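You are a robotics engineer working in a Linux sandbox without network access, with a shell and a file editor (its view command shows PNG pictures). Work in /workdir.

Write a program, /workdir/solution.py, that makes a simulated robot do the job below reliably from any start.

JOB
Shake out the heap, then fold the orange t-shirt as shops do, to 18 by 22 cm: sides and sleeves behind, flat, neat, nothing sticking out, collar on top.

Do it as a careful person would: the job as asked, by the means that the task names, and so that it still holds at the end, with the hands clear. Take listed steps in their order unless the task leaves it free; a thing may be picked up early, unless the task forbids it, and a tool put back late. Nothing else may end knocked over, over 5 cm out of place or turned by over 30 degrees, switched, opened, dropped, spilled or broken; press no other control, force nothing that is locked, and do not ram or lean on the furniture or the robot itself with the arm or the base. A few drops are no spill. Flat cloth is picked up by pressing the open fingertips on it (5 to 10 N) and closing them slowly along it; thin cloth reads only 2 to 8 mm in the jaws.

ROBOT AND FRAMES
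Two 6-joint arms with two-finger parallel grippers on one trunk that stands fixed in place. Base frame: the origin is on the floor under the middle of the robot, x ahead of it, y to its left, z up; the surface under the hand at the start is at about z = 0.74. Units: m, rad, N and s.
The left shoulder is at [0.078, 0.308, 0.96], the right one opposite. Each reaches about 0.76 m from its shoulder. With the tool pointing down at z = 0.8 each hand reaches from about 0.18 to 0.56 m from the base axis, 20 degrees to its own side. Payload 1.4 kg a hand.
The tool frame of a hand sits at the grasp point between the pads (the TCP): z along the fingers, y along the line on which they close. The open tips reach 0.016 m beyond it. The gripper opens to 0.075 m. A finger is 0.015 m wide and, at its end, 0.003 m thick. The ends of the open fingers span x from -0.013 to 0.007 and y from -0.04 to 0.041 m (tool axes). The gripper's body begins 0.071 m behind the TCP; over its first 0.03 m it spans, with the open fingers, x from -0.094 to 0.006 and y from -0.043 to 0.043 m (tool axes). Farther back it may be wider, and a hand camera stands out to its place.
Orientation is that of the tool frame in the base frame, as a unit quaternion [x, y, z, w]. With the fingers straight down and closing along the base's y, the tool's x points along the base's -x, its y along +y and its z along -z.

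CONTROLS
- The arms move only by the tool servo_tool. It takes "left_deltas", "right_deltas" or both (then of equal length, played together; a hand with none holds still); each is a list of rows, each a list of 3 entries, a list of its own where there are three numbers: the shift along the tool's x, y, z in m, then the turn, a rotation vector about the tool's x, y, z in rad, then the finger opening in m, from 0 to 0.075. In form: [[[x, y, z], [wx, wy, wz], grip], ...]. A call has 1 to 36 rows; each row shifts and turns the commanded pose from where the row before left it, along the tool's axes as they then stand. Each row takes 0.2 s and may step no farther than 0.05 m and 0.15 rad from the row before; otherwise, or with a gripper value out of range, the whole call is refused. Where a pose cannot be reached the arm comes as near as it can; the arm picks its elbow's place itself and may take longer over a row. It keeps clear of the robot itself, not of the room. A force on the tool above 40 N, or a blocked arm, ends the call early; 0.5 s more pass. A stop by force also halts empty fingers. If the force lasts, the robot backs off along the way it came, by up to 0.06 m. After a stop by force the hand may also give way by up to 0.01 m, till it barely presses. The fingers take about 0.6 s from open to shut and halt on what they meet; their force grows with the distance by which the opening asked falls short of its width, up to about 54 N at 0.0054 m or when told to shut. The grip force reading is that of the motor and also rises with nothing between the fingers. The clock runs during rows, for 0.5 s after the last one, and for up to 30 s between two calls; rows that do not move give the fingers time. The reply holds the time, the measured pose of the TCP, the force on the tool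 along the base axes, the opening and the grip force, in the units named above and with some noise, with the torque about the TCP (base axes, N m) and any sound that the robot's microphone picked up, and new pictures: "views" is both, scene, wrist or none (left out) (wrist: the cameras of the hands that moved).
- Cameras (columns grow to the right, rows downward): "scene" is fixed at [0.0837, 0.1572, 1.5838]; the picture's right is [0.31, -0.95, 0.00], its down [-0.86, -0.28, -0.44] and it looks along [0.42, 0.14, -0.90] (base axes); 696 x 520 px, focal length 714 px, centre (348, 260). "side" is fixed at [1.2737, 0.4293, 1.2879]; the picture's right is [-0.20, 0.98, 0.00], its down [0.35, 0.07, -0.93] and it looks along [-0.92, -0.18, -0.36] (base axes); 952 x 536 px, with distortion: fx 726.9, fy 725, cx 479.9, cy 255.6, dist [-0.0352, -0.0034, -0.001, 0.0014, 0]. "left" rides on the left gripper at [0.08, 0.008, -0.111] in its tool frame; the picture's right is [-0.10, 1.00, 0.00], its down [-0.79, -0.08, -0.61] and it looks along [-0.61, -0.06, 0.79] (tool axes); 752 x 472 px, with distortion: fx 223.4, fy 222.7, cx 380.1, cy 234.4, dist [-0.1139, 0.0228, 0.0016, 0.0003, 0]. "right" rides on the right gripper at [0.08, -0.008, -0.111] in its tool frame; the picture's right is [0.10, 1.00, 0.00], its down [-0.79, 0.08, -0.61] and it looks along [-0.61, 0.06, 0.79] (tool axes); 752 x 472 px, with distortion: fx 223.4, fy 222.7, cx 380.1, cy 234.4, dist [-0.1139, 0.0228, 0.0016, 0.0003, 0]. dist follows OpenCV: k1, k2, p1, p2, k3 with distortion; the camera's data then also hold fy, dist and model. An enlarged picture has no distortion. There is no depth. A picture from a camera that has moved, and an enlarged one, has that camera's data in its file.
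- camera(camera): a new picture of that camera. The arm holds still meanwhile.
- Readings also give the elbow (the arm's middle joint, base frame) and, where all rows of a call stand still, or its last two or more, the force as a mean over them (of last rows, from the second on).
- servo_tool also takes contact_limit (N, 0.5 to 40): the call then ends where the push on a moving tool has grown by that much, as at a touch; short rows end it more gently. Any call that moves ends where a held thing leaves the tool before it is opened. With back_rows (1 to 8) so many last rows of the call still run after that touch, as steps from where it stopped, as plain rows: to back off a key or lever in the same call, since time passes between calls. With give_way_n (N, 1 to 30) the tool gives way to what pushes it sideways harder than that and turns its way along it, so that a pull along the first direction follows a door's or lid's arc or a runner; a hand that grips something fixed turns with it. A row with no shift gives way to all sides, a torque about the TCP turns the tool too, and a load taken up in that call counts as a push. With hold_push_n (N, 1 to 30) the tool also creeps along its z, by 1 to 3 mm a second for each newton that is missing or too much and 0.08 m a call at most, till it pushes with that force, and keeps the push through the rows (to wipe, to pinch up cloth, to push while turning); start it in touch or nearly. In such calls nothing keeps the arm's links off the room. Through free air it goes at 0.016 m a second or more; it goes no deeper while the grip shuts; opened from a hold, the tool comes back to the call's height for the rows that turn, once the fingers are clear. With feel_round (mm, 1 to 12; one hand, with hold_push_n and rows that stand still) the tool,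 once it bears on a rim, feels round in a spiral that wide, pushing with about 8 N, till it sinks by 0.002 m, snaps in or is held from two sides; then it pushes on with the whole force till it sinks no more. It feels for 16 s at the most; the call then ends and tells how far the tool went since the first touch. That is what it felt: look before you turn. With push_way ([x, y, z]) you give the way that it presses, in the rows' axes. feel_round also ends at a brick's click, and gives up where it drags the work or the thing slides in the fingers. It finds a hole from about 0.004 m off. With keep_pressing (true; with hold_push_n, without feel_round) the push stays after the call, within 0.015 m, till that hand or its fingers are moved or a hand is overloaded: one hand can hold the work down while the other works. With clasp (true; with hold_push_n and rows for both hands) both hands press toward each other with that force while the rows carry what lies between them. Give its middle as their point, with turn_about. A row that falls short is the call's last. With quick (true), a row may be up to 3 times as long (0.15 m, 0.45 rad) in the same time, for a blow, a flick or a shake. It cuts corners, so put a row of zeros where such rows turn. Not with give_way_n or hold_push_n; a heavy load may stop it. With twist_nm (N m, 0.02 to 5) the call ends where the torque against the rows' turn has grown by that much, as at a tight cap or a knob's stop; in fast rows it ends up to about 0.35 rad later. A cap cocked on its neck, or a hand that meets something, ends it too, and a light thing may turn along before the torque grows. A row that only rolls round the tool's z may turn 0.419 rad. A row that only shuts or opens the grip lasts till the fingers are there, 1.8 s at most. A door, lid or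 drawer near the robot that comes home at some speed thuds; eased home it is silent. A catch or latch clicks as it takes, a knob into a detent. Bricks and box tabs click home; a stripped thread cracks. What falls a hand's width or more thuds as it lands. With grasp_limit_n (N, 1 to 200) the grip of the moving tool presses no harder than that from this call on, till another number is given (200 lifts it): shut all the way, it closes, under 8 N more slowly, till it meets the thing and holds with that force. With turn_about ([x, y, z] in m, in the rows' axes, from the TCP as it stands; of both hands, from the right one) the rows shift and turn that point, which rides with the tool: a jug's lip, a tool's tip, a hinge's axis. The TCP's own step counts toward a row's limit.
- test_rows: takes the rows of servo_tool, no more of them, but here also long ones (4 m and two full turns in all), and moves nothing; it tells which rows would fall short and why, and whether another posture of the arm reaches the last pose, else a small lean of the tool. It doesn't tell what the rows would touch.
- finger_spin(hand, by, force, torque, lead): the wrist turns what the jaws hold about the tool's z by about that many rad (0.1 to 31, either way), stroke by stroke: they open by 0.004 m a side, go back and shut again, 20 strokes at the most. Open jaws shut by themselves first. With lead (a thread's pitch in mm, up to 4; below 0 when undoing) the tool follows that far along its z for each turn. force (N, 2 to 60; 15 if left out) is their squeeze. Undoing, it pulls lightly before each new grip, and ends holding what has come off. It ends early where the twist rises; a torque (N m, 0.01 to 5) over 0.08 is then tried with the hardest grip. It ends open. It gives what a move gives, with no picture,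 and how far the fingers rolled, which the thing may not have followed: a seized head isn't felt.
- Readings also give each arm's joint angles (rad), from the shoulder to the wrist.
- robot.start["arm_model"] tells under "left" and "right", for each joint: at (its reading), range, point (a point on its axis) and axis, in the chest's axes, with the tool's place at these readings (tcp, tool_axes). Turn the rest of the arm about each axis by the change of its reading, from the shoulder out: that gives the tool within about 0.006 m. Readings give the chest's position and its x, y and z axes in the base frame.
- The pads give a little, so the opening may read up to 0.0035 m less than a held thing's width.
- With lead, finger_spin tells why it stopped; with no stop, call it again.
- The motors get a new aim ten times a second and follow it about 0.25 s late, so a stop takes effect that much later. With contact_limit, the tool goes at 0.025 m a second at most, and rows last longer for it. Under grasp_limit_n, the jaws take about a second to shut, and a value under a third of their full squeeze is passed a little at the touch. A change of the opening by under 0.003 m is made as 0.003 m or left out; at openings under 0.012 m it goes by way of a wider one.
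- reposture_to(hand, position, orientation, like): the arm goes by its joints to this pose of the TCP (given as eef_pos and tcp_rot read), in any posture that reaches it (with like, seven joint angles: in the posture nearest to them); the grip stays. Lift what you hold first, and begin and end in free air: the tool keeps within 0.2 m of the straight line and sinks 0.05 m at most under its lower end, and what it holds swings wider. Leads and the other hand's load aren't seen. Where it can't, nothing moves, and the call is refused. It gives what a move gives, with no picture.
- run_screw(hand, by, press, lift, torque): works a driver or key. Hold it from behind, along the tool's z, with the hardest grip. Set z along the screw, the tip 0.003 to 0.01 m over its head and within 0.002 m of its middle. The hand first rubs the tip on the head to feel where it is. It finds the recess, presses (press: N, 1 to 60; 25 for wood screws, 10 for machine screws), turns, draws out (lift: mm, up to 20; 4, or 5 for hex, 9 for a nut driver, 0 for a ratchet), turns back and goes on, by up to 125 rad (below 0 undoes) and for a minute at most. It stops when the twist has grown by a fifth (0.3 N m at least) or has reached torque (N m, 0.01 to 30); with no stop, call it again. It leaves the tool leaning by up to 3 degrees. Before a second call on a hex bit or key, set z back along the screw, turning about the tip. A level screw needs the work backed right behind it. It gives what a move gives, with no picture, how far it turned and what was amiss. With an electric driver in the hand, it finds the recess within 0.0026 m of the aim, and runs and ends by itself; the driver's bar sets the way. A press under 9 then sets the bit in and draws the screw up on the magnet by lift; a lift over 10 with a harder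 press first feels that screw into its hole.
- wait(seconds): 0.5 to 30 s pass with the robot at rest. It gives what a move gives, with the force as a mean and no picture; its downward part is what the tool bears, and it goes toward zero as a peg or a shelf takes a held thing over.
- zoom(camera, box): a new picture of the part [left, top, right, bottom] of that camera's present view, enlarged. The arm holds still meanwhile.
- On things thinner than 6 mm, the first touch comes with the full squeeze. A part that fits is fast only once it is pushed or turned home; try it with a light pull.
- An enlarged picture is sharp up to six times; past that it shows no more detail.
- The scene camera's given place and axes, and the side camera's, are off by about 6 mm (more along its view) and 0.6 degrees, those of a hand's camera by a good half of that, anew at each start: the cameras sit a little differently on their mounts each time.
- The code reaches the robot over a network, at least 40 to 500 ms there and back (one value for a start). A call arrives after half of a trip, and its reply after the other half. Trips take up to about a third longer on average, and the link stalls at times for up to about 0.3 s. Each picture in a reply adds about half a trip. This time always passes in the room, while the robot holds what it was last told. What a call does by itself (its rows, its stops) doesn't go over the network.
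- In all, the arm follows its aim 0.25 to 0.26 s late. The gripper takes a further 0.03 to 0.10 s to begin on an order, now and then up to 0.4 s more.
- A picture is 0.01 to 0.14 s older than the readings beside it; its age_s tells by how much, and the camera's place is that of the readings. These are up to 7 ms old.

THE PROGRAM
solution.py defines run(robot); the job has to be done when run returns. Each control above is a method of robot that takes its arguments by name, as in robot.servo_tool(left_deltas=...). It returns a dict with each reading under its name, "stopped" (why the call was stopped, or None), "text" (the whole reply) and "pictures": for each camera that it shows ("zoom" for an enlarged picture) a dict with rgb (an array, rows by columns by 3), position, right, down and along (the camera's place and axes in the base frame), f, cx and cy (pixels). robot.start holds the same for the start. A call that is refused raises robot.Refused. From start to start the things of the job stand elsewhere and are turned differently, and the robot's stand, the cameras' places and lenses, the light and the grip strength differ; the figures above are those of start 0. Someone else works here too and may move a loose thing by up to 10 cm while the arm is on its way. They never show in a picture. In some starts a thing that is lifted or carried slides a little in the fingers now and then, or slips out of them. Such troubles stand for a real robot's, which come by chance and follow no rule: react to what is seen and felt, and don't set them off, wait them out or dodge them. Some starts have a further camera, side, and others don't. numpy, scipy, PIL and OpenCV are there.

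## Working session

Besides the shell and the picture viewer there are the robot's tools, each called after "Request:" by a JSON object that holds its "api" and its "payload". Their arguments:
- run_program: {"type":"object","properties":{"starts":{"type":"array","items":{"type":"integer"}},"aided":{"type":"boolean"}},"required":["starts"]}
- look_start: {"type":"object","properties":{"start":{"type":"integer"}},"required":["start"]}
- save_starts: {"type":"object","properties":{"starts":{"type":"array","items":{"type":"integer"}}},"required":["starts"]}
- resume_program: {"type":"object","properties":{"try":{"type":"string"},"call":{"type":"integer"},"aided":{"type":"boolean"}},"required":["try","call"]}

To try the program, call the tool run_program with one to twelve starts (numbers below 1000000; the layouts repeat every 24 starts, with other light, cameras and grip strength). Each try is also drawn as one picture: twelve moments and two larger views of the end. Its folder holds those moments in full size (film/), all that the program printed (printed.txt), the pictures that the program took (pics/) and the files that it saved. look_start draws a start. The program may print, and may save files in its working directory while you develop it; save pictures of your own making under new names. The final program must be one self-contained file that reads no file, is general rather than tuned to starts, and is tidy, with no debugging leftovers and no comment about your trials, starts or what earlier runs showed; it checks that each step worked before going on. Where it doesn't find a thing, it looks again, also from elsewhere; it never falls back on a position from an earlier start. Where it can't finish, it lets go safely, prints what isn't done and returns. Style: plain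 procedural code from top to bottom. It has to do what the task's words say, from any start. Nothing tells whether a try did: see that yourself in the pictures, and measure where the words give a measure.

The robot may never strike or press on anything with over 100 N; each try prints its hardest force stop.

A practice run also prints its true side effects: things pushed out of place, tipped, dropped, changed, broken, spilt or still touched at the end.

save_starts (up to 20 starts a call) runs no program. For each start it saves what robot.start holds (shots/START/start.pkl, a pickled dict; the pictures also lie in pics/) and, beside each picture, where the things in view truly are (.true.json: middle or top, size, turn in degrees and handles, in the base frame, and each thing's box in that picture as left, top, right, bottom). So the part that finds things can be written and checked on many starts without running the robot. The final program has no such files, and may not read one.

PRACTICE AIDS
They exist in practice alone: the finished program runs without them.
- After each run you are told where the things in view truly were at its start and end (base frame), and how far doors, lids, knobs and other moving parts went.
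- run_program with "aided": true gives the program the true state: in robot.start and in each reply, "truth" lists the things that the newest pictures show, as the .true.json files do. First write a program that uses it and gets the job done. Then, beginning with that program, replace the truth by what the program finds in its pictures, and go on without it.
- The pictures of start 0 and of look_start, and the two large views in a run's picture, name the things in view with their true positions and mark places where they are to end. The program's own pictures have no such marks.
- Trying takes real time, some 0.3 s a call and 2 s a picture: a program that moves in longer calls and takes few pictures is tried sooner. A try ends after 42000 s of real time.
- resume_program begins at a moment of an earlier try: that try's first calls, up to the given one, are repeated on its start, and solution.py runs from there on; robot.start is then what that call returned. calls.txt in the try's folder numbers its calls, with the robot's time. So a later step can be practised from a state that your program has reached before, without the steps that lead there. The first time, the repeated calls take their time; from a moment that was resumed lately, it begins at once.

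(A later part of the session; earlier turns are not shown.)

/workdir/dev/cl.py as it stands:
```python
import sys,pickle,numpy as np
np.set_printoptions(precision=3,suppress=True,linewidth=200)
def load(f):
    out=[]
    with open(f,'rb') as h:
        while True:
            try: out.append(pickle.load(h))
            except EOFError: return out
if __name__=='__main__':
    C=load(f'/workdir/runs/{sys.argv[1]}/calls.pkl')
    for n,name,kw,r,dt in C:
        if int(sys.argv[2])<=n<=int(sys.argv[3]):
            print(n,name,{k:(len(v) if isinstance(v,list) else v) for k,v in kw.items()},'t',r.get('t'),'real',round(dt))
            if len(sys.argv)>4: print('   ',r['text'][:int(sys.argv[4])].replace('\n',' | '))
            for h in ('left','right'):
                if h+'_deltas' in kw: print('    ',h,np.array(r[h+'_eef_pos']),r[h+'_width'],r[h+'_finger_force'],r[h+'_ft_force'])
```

View /workdir/view/a.png

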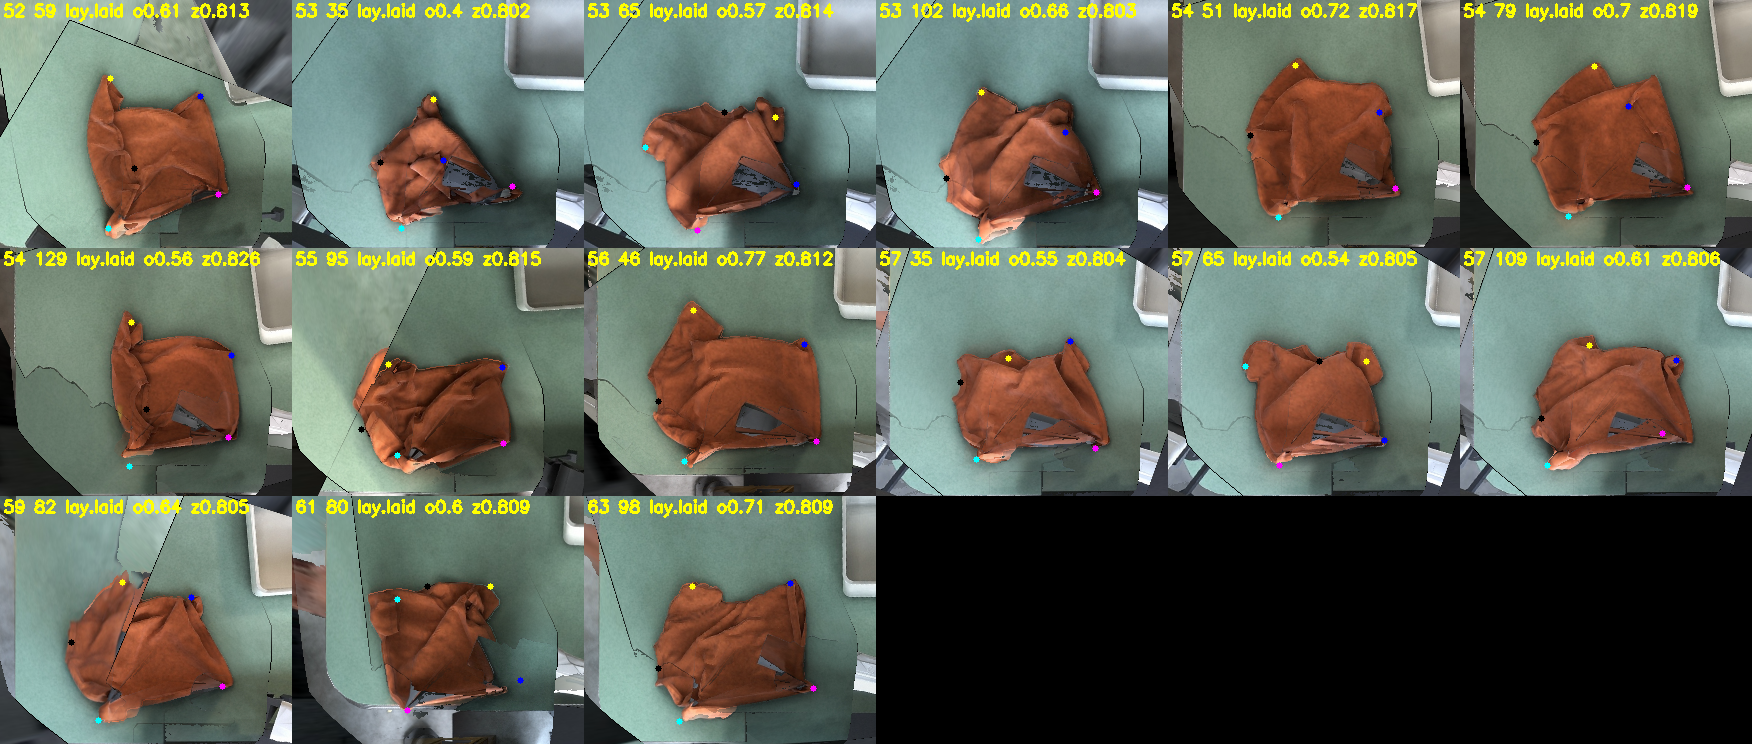

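View /workdir/view/b.png

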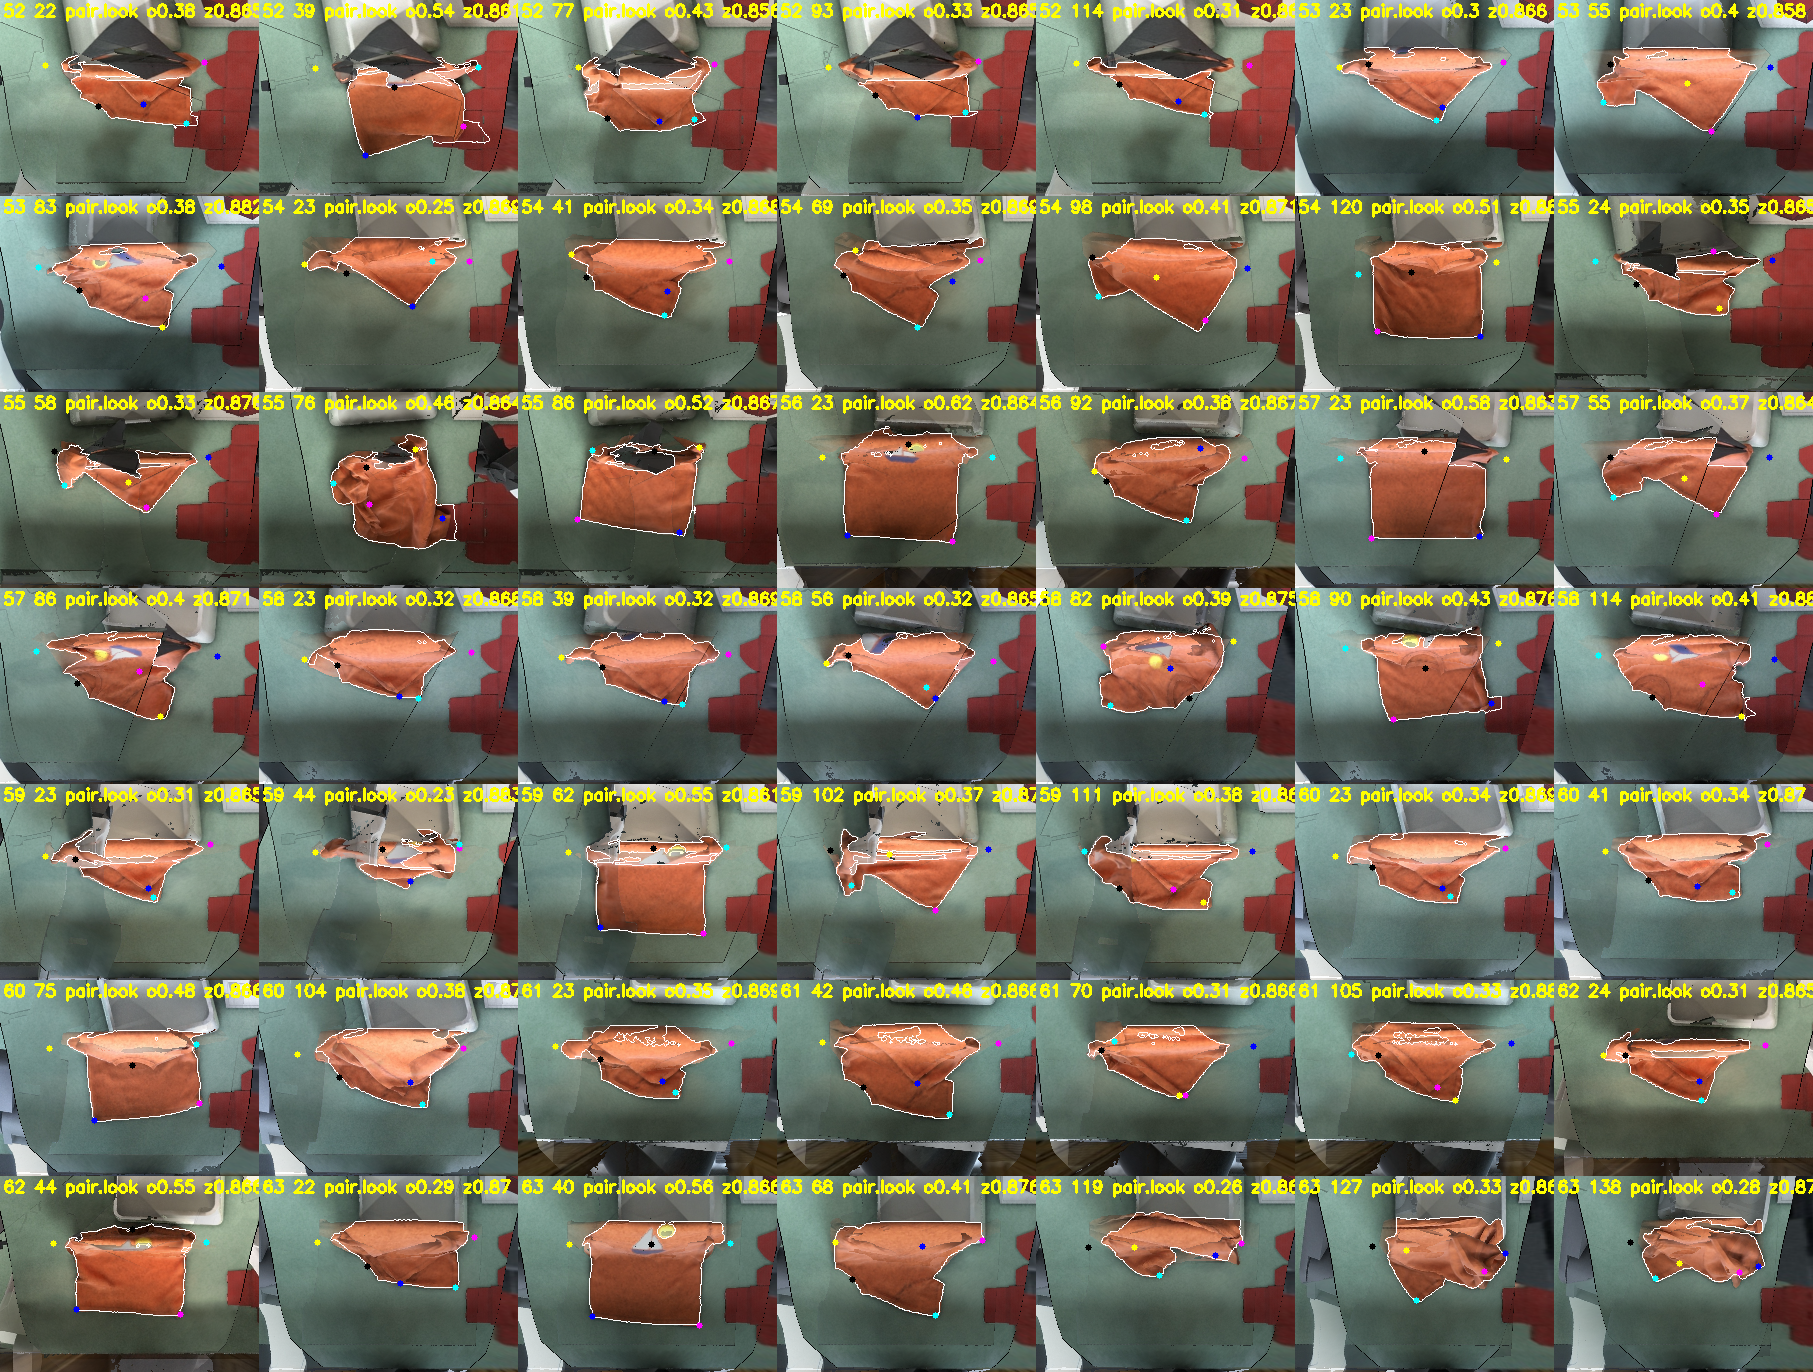

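```bash
cd /workdir/dev && python snaps.py a.png 4 1.3 '014_start56' 'relay.pinch|near.look|far|drag' 0.15 0.62 0.08 0.7; sed -n '/\[49 /,/\[78 /p' ../runs/014_start56/log.txt | sed -E 's/ open ([0-9.]+) top ([0-9.]+) \[.*/ o\1/' | cut -c1-200
```

```text
[49 t109.3] near look [0, 90, 62] area 0.0924 o0.6
[49 t109.3]   flat? [0.372 0.187] 86 hem [0.111 0.043] sleeve [0.191 0.34 ] armpit [0.115 0.19 ] top [-0.001  0.436] area 0.0924
[49 t109.3]   profile [-0.005  0.429] [-0.086 -0.094 -0.1   -0.105 -0.103 -0.095 -0.084  0.061  0.112  0.112  0.116  0.136  0.18   0.134]
[50 t111.8]   pinch left [0.319 0.608] moved [-6. 24.] agreed 0.0 shift [-0.667  0.631  0.   ]
[50 t111.8]   pinch right [0.293 0.188] moved [-1.2  3.2] agreed 51.0 shift [ 4.495  0.579 -4.152]
[51 t115.2]   closed left bite 0.028 0.01 head 86 tilt 0.04 off 0 lag [ 6.998  1.893 17.607] 7.3 w 0.0033 53.5
[51 t115.2]   closed right bite 0.028 0.01 head 86 tilt 0.36 off 0 lag [13.186 10.977 25.948] 6.2 w 0.0051 50.7
[52 t117.6]   stretch 0.4086 0.4055
[53 t118.4]   stretch 0.4406 0.4317
[54 t119.2]   stretch 0.4726 0.4489
[55 t120.7] place [0.335 0.2  ] 89.9544 0.0
[56 t126.0] relaid 0.4429 [('left', array([0.266, 0.639, 0.765])), ('right', array([0.272, 0.204, 0.772]))]
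[58 t134.1] near look [0, 90, 73] area 0.098 o0.64
[58 t134.1]   flat? [0.355 0.198] 91 hem [0.142 0.033] sleeve [0.188 0.357] armpit [0.124 0.19 ] top [-0.013  0.441] area 0.098
[58 t134.1]   profile [-0.005  0.432] [-0.091 -0.092 -0.093 -0.094 -0.091 -0.091 -0.09   0.112  0.138  0.13   0.124  0.121  0.173  0.166]
[59 t136.7]   pinch left [0.259 0.623] moved [-6.4 22.4] agreed 0.0 shift [-0.489  0.62   0.   ]
[59 t136.7]   pinch right [0.269 0.194] moved [-8.8  4.4] agreed 33.0 shift [ 3.693 -1.47  -4.857]
[60 t139.9]   closed left bite 0.028 0.01 head 91 tilt 0.04 off 0 lag [ 5.734  2.259 17.593] 7.7 w 0.0037 54.6
[60 t139.9]   closed right bite 0.028 0.01 head 91 tilt 0.36 off 0 lag [10.432 11.548 25.932] 4.6 w 0.0044 53.7
[61 t142.3]   stretch 0.4127 0.4043
[62 t143.1]   stretch 0.4447 0.4269
[63 t144.5] place [0.335 0.2  ] 89.9544 0.0
[64 t149.7] relaid 0.4209 [('left', array([0.267, 0.619, 0.765])), ('right', array([0.27 , 0.203, 0.774]))]
[66 t153.1] near look [0, 90, 68] area 0.0966 o0.64
[66 t153.1]   flat? [0.358 0.191] 92 hem [0.135 0.017] sleeve [0.187 0.355] armpit [0.127 0.19 ] top [-0.02   0.436] area 0.0966
[66 t153.1]   profile [-0.004  0.428] [-0.099 -0.092 -0.094 -0.09  -0.089 -0.091 -0.094  0.135  0.135  0.13   0.128  0.117  0.171  0.157]
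[67 t155.6]   pinch left [0.535 0.551] moved [-5.2  0.8] agreed 25.0 shift [  1.508 -13.875  -4.029]
[68 t158.2]   closed left bite 0.028 -0.002 head 92 tilt 0.2 off 0 lag [ 3.818  2.602 21.455] 7.5 w 0.002 53.6
[69 t160.2]   over [('left', array([0.36 , 0.554, 0.777]), array([3.281, 1.085, 5.19 ]), 0.002)]
[71 t163.4] far look [0, 75] area 0.0855 o0.55
[71 t163.4]   profile [-0.003  0.425] [-0.125 -0.113 -0.11  -0.102 -0.096 -0.091 -0.087  0.111  0.115  0.111  0.1    0.093  0.088  0.088]
[71 t163.4] strip [0.387 0.199] 97 0.4303
[72 t165.8]   pinch left [0.493 0.214] moved [-0.8 -0.8] agreed 39.0 shift [ 4.177  6.798 -6.915]
[72 t165.8]   pinch right [0.268 0.181] moved [-6.8 11.2] agreed 19.0 shift [ 3.583  0.342 -4.563]
[73 t169.2]   closed left bite 0.028 0.008 head -83 tilt 0.52 off 0 lag [ 2.554 -1.445 17.517] 7.0 w 0.0022 54.4
[73 t169.2]   closed right bite 0.028 0.008 head 97 tilt 0.52 off 0 lag [10.351 14.074 25.297] 5.4 w 0.004 53.8
[76 t173.8] SHORT right hand out of reach, approached as far as the arm can: row 1 (row 1: the arm would meet the other arm; short by 0.027 m and 0.0 rad)
[76 t174.7] SETBACK a hand fell short of its aim
[77 t174.7] SHORT right hand out of reach, approached as far as the arm can: row 3 (row 3: the arm would meet the other arm; short by 0.004 m and 0.0 rad)
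[78 t176.1] SHORT 
```

View /workdir/view/a.png

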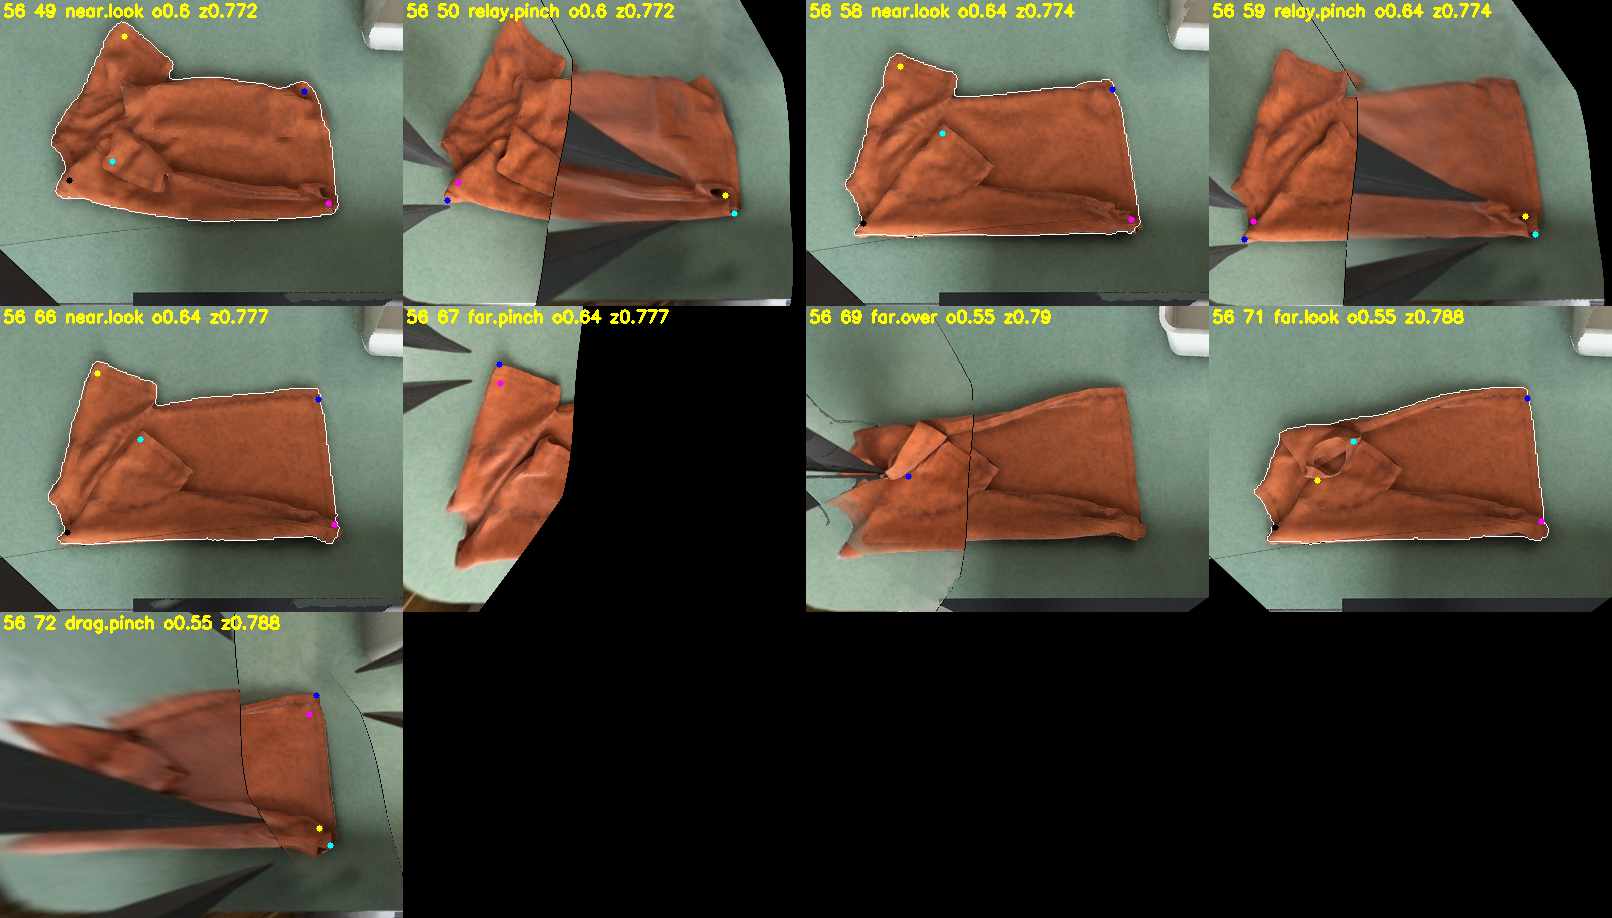

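```bash
cd /workdir/dev && python snaps.py a.png 4 1.3 '010_start41' 'near.look|far.*(look|over)|half.over|end' 0.15 0.62 0.08 0.7; sed -n '/\[71 /,/\[89 /p' ../runs/010_start41/log.txt | sed -E 's/ open ([0-9.]+) top ([0-9.]+) \[.*/ o\1/' | cut -c1-200
```

```text
[71 t191.2] near look [0, 83, 76] open 0.74 area 0.1145 top 0.772 [0.524 0.23  0.742 0.276 0.206 0.754 0.392 0.502 0.752 0.547 0.578 0.748 0.288 0.616 0.742]
[71 t191.2]   profile [0.    0.435] [-0.087 -0.103 -0.115 -0.117 -0.121 -0.122 -0.124  0.155  0.155  0.147  0.137  0.129  0.188  0.195]
[72 t195.2]   pinch left [0.56  0.576] moved [-2.4 -1.6] agreed 63.0 shift [ 5.023 -3.537 -0.859]
[74 t203.0]   closed left bite 0.032 -0.003 head -265 tilt 0.6 off 0 lag [ 6.889  2.015 23.449] 6.3 w 0.003 22.6
[75 t206.8]   over [('left', array([0.311, 0.557, 0.773]), array([1.012, 2.022, 3.853]), 0.003)]
[77 t212.4] farsleeve look [0, 100] open 0.53 area 0.0815 top 0.771 [0.444 0.222 0.747 0.275 0.213 0.754 0.404 0.507 0.748 0.298 0.556 0.758 0.302 0.622 0.742]
[77 t212.4]   profile [-0.     0.431] [-0.082 -0.086 -0.093 -0.089 -0.087 -0.084 -0.081  0.112  0.109  0.106  0.104  0.1    0.1    0.1  ]
[78 t216.3]   pinch left [0.469 0.218] moved [-0.8  4.8] agreed 66.0 shift [ 8.449 -5.992 -0.64 ]
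[80 t219.9]   closed left bite 0.032 -0.003 head -265 tilt 0.04 off 0 lag [ 4.157  0.593 15.993] 6.7 w 0.0038 51.2
[81 t222.0]   over [('left', array([0.455, 0.242, 0.772]), array([-4.221, -2.2  ,  3.173]), 0.0038)]
[83 t227.7] farhem look [0, 103] open 0.54 area 0.0826 top 0.771 [0.452 0.222 0.752 0.278 0.21  0.754 0.406 0.505 0.748 0.298 0.541 0.759 0.303 0.62  0.742]
[83 t227.7]   profile [-0.003  0.43 ] [-0.079 -0.084 -0.09  -0.088 -0.085 -0.083 -0.08   0.116  0.114  0.112  0.11   0.105  0.102  0.099]
[83 t227.7] strip [0.378 0.202] 0.4344
[86 t234.2]   closed left bite 0.032 0.008 head 7 tilt 0.04 off 0 lag [ 2.499 -1.406 15.363] 6.9 w 0.0023 51.0
[87 t238.0]   over [('left', array([0.371, 0.246, 0.789]), array([-1.218,  0.114,  4.529]), 0.0023)]
[89 t242.9] end look [0, 92, 80] open 0.3 area 0.0453 top 0.788 [0.456 0.234 0.753 0.276 0.22  0.753 0.419 0.373 0.762 0.338 0.399 0.758 0.346 0.236 0.747]
```

View /workdir/view/a.png

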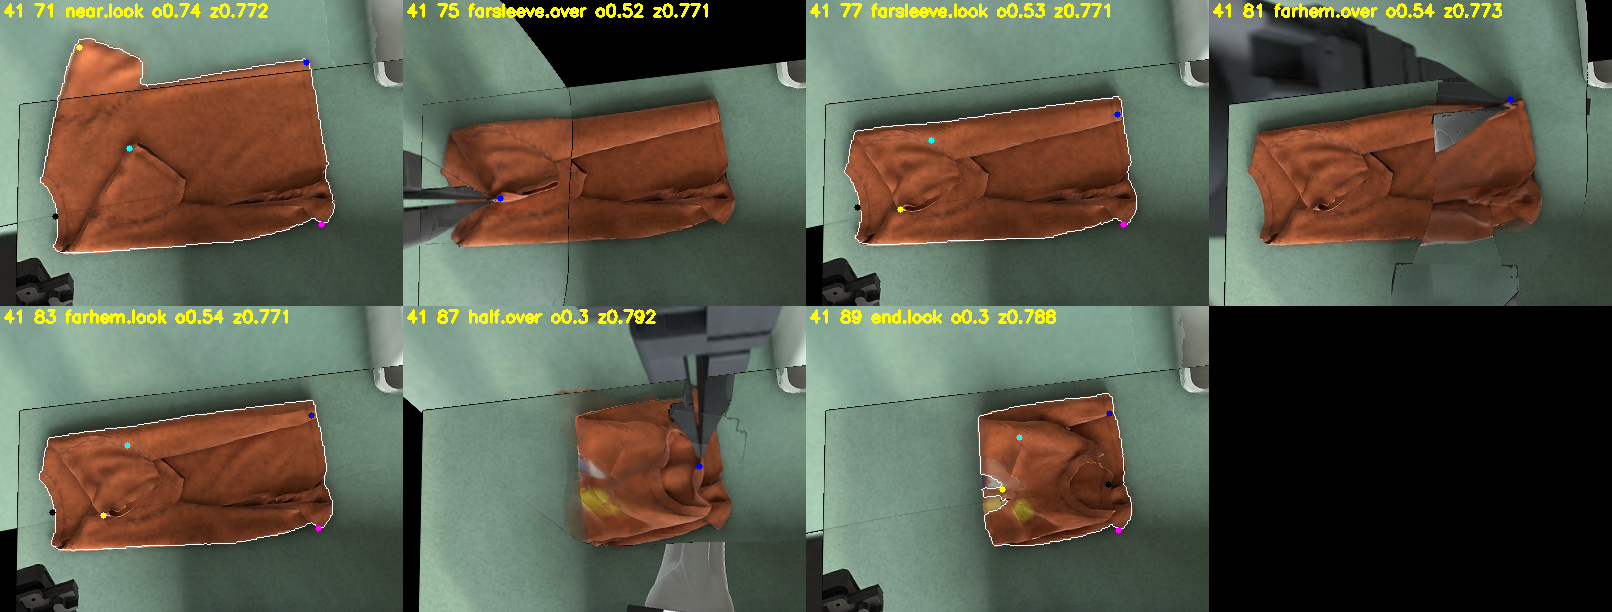

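```bash
cd /workdir/dev && python - <<'EOF'
import glob,re,numpy as np
from cl import load
from scipy.spatial.transform import Rotation as R
np.set_printoptions(precision=2,suppress=True,linewidth=200)
def hd(r,h):
    M=R.from_quat(r[h+'_tcp_rot']).as_matrix(); return f"{np.array(r[h+'_eef_pos'])} h{np.degrees(np.arctan2(M[1,1],M[0,1]))-90:.0f} t{np.arccos(-M[2,2]):.2f}"
for run in sorted(glob.glob('/workdir/runs/014_*')):
    C=load(run+'/calls.pkl')
    for n,name,kw,r,dt in C:
        t=r.get('text','')
        if 'out of reach' in t or r.get('stopped'):
            m=re.findall(r'\(row \d+: ([^;]*); short by ([0-9.]+) m',t)
            print(run[-2:],n,(r['stopped'] or '')[:48],[(a[:34],b) for a,b in m][-1:],'L',hd(r,'left'),'R',hd(r,'right'))
EOF
```

```text
52 24  [('the arm would meet the other arm', '0.048')] L [ 0.33 -0.08  0.9 ] h-46 t0.18 R [ 0.47 -0.19  0.87] h74 t0.02
52 25  [('the arm would meet the other arm', '0.011')] L [ 0.33 -0.08  0.92] h-46 t0.18 R [ 0.47 -0.19  0.89] h74 t0.01
52 28 stopped in row 2 (left hand): the force on the t [] L [0.4  0.2  0.77] h-2 t0.15 R [ 0.33 -0.08  1.04] h-246 t0.26
52 35 stopped in row 3 (right hand): the force on the  [] L [0.33 0.47 0.86] h-57 t0.01 R [0.41 0.05 0.77] h38 t0.13
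52 79  [('the arm would meet the other arm', '0.063')] L [0.37 0.03 0.9 ] h-44 t0.06 R [ 0.47 -0.15  0.87] h74 t0.01
52 95  [('the arm would meet the other arm', '0.017')] L [0.37 0.   0.9 ] h-90 t0.05 R [ 0.47 -0.16  0.87] h74 t0.02
52 116  [('the arm would meet the other arm', '0.015')] L [ 0.35 -0.05  0.89] h-60 t0.07 R [ 0.47 -0.2   0.87] h74 t0.01
54 25  [('the arm would meet the other arm', '0.011')] L [ 0.37 -0.    0.89] h-75 t0.02 R [ 0.47 -0.19  0.87] h74 t0.02
55 26  [('the arm would meet the other arm', '0.003')] L [ 0.34 -0.06  0.83] h-52 t0.06 R [ 0.47 -0.22  0.87] h74 t0.02
55 27  [('the arm would meet the other arm', '0.025')] L [ 0.34 -0.06  0.83] h-52 t0.06 R [ 0.47 -0.22  0.87] h74 t0.02
55 31  [('the arm would meet the other arm', '0.021')] L [ 0.33 -0.07  0.8 ] h-52 t0.05 R [ 0.47 -0.22  0.87] h74 t0.02
55 34  [('the arm would meet the other arm', '0.004')] L [ 0.34 -0.07  0.82] h-52 t0.03 R [ 0.47 -0.22  0.87] h74 t0.02
55 35  [('the arm would meet the other arm', '0.027')] L [ 0.34 -0.07  0.82] h-52 t0.03 R [ 0.47 -0.22  0.87] h74 t0.02
55 41 stopped in row 6 (left hand): the force on the t [] L [0.55 0.18 0.82] h-22 t0.63 R [ 0.33 -0.08  1.07] h-246 t0.25
56 76  [('the arm would meet the other arm', '0.027')] L [ 0.41 -0.14  0.88] h-89 t0.58 R [ 0.21 -0.13  0.85] h74 t0.53
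56 77  [('the arm would meet the other arm', '0.004')] L [ 0.41 -0.14  0.94] h-89 t0.62 R [ 0.21 -0.13  0.91] h74 t0.54
56 78  [('the arm would meet the other arm', '0.02')] L [ 0.38 -0.01  0.99] h-76 t0.59 R [ 0.24 -0.12  0.95] h82 t0.32
56 117  [('joint 4 at its end (1 is at the sh', '0.011')] L [0.29 0.48 1.16] h24 t0.63 R [ 0.32 -0.1   1.1 ] h-255 t0.29
58 25  [('the arm would meet the other arm', '0.037')] L [0.38 0.01 0.9 ] h-68 t0.05 R [ 0.47 -0.19  0.87] h74 t0.02
58 41  [('the arm would meet the other arm', '0.04')] L [ 0.36 -0.    0.89] h-70 t0.05 R [ 0.47 -0.18  0.87] h74 t0.01
58 61  [('the arm would meet the other arm', '0.007')] L [ 0.35 -0.05  0.88] h-77 t0.05 R [ 0.47 -0.19  0.87] h74 t0.02
58 62  [('the arm would meet the other arm', '0.022')] L [ 0.35 -0.05  0.89] h-77 t0.06 R [ 0.47 -0.19  0.9 ] h74 t0.01
58 92  [('the arm would meet the other arm', '0.005')] L [ 0.38 -0.01  0.91] h-53 t0.22 R [ 0.47 -0.16  0.87] h74 t0.02
58 116  [('the arm would meet the other arm', '0.044')] L [ 0.32 -0.09  0.9 ] h-33 t0.20 R [ 0.47 -0.19  0.87] h74 t0.02
58 117  [('the arm would meet the other arm', '0.022')] L [ 0.32 -0.09  0.9 ] h-32 t0.20 R [ 0.47 -0.19  0.89] h74 t0.01
59 26  [('the arm would meet the other arm', '0.018')] L [ 0.34 -0.02  0.81] h-56 t0.07 R [ 0.48 -0.18  0.87] h74 t0.02
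59 29  [('the arm would meet the other arm', '0.008')] L [ 0.34 -0.03  0.89] h-56 t0.05 R [ 0.48 -0.18  0.87] h74 t0.02
59 46  [('the arm would meet the other arm', '0.065')] L [0.41 0.07 0.9 ] h-75 t0.05 R [ 0.47 -0.15  0.87] h74 t0.01
59 50 stopped in row 6 (left hand): the force on the t [] L [0.48 0.21 0.76] h-18 t0.12 R [ 0.33 -0.08  1.08] h-247 t0.26
59 115  [('the arm would meet the other arm', '0.029')] L [ 0.33 -0.03  0.91] h-54 t0.06 R [ 0.47 -0.17  1.01] h74 t0.20
59 116 stopped in row 2 (left hand): the arm was blocke [('the arm would meet the other arm', '0.026')] L [ 0.33 -0.03  0.91] h-54 t0.06 R [ 0.47 -0.17  1.01] h74 t0.20
60 25  [('the arm would meet the other arm', '0.028')] L [ 0.35 -0.    0.9 ] h-58 t0.07 R [ 0.47 -0.19  0.87] h74 t0.02
60 45  [('the arm would meet the other arm', '0.027')] L [0.34 0.03 0.95] h-86 t0.14 R [ 0.45 -0.17  1.03] h73 t0.20
60 49 stopped in row 3 (left hand): the force on the t [] L [0.43 0.14 0.79] h-49 t0.08 R [ 0.33 -0.08  1.08] h-246 t0.26
60 107  [('the arm would meet the other arm', '0.003')] L [ 0.32 -0.05  0.79] h-50 t0.05 R [ 0.47 -0.18  0.87] h74 t0.02
60 108  [('the arm would meet the other arm', '0.041')] L [ 0.32 -0.05  0.79] h-50 t0.05 R [ 0.47 -0.19  0.91] h74 t0.05
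60 110 stopped in row 4 (left hand): the arm was blocke [] L [ 0.32 -0.01  0.89] h-49 t0.05 R [ 0.46 -0.18  0.98] h77 t0.08
61 25  [('the arm would meet the other arm', '0.043')] L [0.36 0.01 0.9 ] h-53 t0.05 R [ 0.47 -0.18  0.87] h74 t0.02
61 107  [('the arm would meet the other arm', '0.003')] L [ 0.33 -0.03  0.82] h-54 t0.06 R [ 0.47 -0.2   0.87] h74 t0.02
61 109  [('the arm would meet the other arm', '0.019')] L [ 0.32 -0.03  0.89] h-55 t0.05 R [ 0.47 -0.19  1.  ] h74 t0.14
61 110  [('the arm would meet the other arm', '0.022')] L [ 0.32 -0.03  0.89] h-55 t0.05 R [ 0.47 -0.19  1.03] h74 t0.22
61 111  [('the arm would meet the other arm', '0.021')] L [ 0.32 -0.01  0.91] h-54 t0.03 R [ 0.46 -0.19  1.04] h75 t0.23
62 28 stopped in row 12 (left hand): the held thing le [] L [0.39 0.29 1.12] h-67 t0.49 R [0.44 0.05 1.13] h67 t0.88
63 24  [('the arm would meet the other arm', '0.055')] L [ 0.39 -0.01  0.9 ] h-68 t0.20 R [ 0.47 -0.16  0.87] h74 t0.02
```

View /workdir/view/c.png

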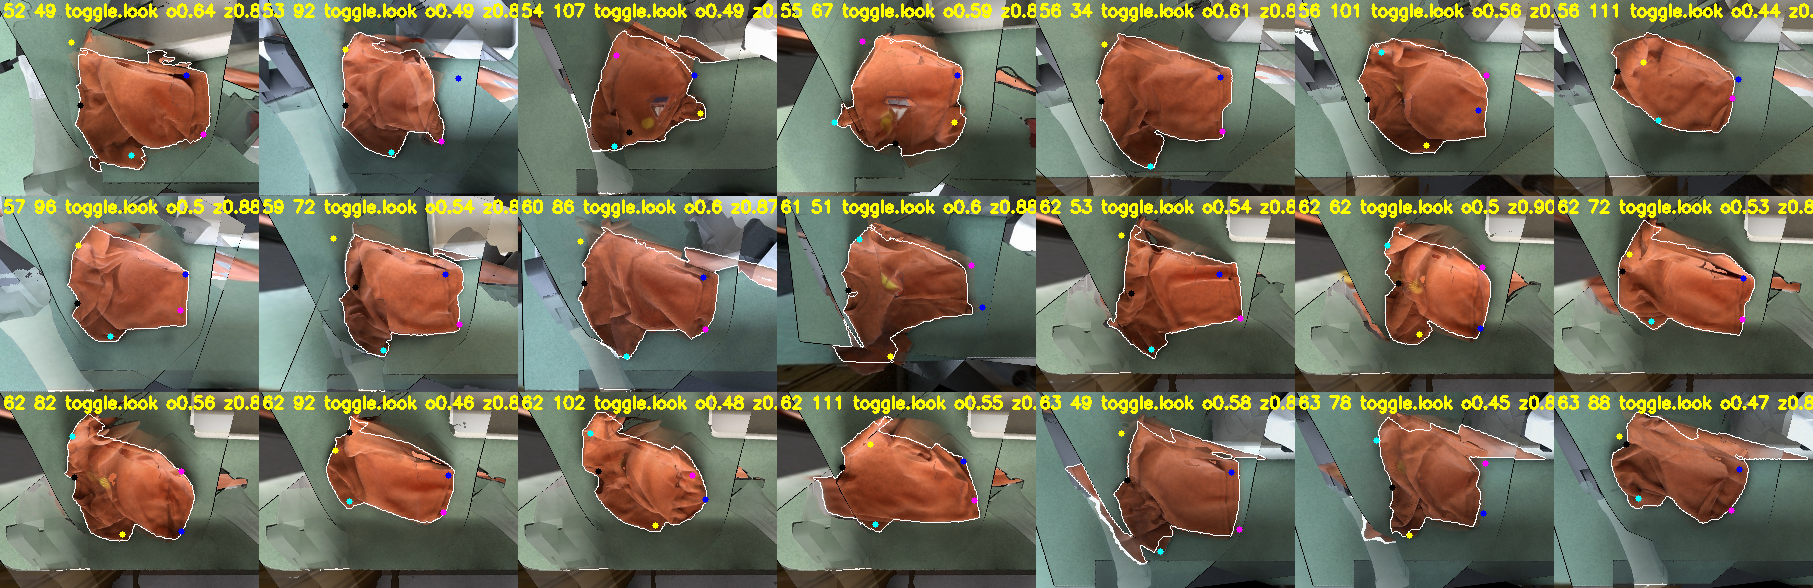

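```bash
cd /workdir/dev && ls ../runs/014_start56/film ../runs/014_start56/pics | head -40; python cl.py 014_start56 73 79; python snaps.py a.png 3 1.3 '014_start56' 'setback|drag' 0.15 0.62 -0.3 0.4
```

```text
../runs/014_start56/film:
00_0s.png
01_24s.png
02_48s.png
03_83s.png
04_102s.png
05_126s.png
06_153s.png
07_175s.png
08_197s.png
09_246s.png
10_275s.png
11_296s.png

../runs/014_start56/pics:
000_left.json
000_left.png
000_right.json
000_right.png
000_scene.json
000_scene.png
000_side.json
000_side.png
001_left.json
001_left.png
001_right.json
001_right.png
002_left.json
002_left.png
002_right.json
002_right.png
002_scene.json
002_scene.png
011_left.json
011_left.png
011_right.json
011_right.png
011_scene.json
011_scene.png
012_left.json
73 servo_tool {'views': 'none', 'grasp_limit_n': 45, 'left_deltas': 6, 'right_deltas': 6} t 169.2 real 79
     left [0.478 0.226 0.763] 0.0022 54.4 [0.0, 1.3, 7.0]
     right [0.277 0.213 0.763] 0.004 53.8 [-2.3, -2.5, 5.4]
74 servo_tool {'views': 'none', 'left_deltas': 13, 'right_deltas': 13} t 172.5 real 98
     left [ 0.408 -0.143  0.775] 0.0022 54.1 [-1.0, 1.9, 0.3]
     right [ 0.215 -0.129  0.773] 0.004 54.3 [1.4, 0.6, 3.4]
75 servo_tool {'views': 'none', 'left_deltas': 3, 'right_deltas': 3} t 173.8 real 40
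     left [ 0.407 -0.141  0.825] 0.0403 0.0 [0.6, -1.1, -1.7]
     right [ 0.214 -0.133  0.828] 0.0398 0.1 [0.4, 1.1, -1.7]
76 servo_tool {'views': 'both', 'quick': True, 'left_deltas': 8, 'right_deltas': 8} t 174.7 real 5
     left [ 0.409 -0.141  0.876] 0.0403 0.1 [-5.5, 4.9, -1.8]
     right [ 0.214 -0.132  0.852] 0.0398 0.1 [0.6, -0.1, -1.0]
77 servo_tool {'views': 'none', 'left_deltas': 3, 'right_deltas': 3} t 176.1 real 2
     left [ 0.409 -0.141  0.94 ] 0.0403 0.1 [5.1, -5.9, 1.8]
     right [ 0.213 -0.135  0.907] 0.0398 0.0 [-0.4, -1.4, -1.1]
78 servo_tool {'views': 'both', 'quick': True, 'left_deltas': 10, 'right_deltas': 10} t 177.3 real 5
     left [ 0.383 -0.013  0.991] 0.0301 0.1 [3.0, -2.1, 2.1]
     right [ 0.243 -0.122  0.95 ] 0.0299 0.1 [-2.2, -3.6, -1.7]
79 servo_tool {'views': 'none', 'left_deltas': 3, 'right_deltas': 3} t 178.8 real 3
     left [ 0.385 -0.013  1.047] 0.0403 0.0 [-3.9, 3.7, -3.3]
     right [ 0.245 -0.12   1.009] 0.0398 0.1 [0.4, 0.6, 0.3]
```

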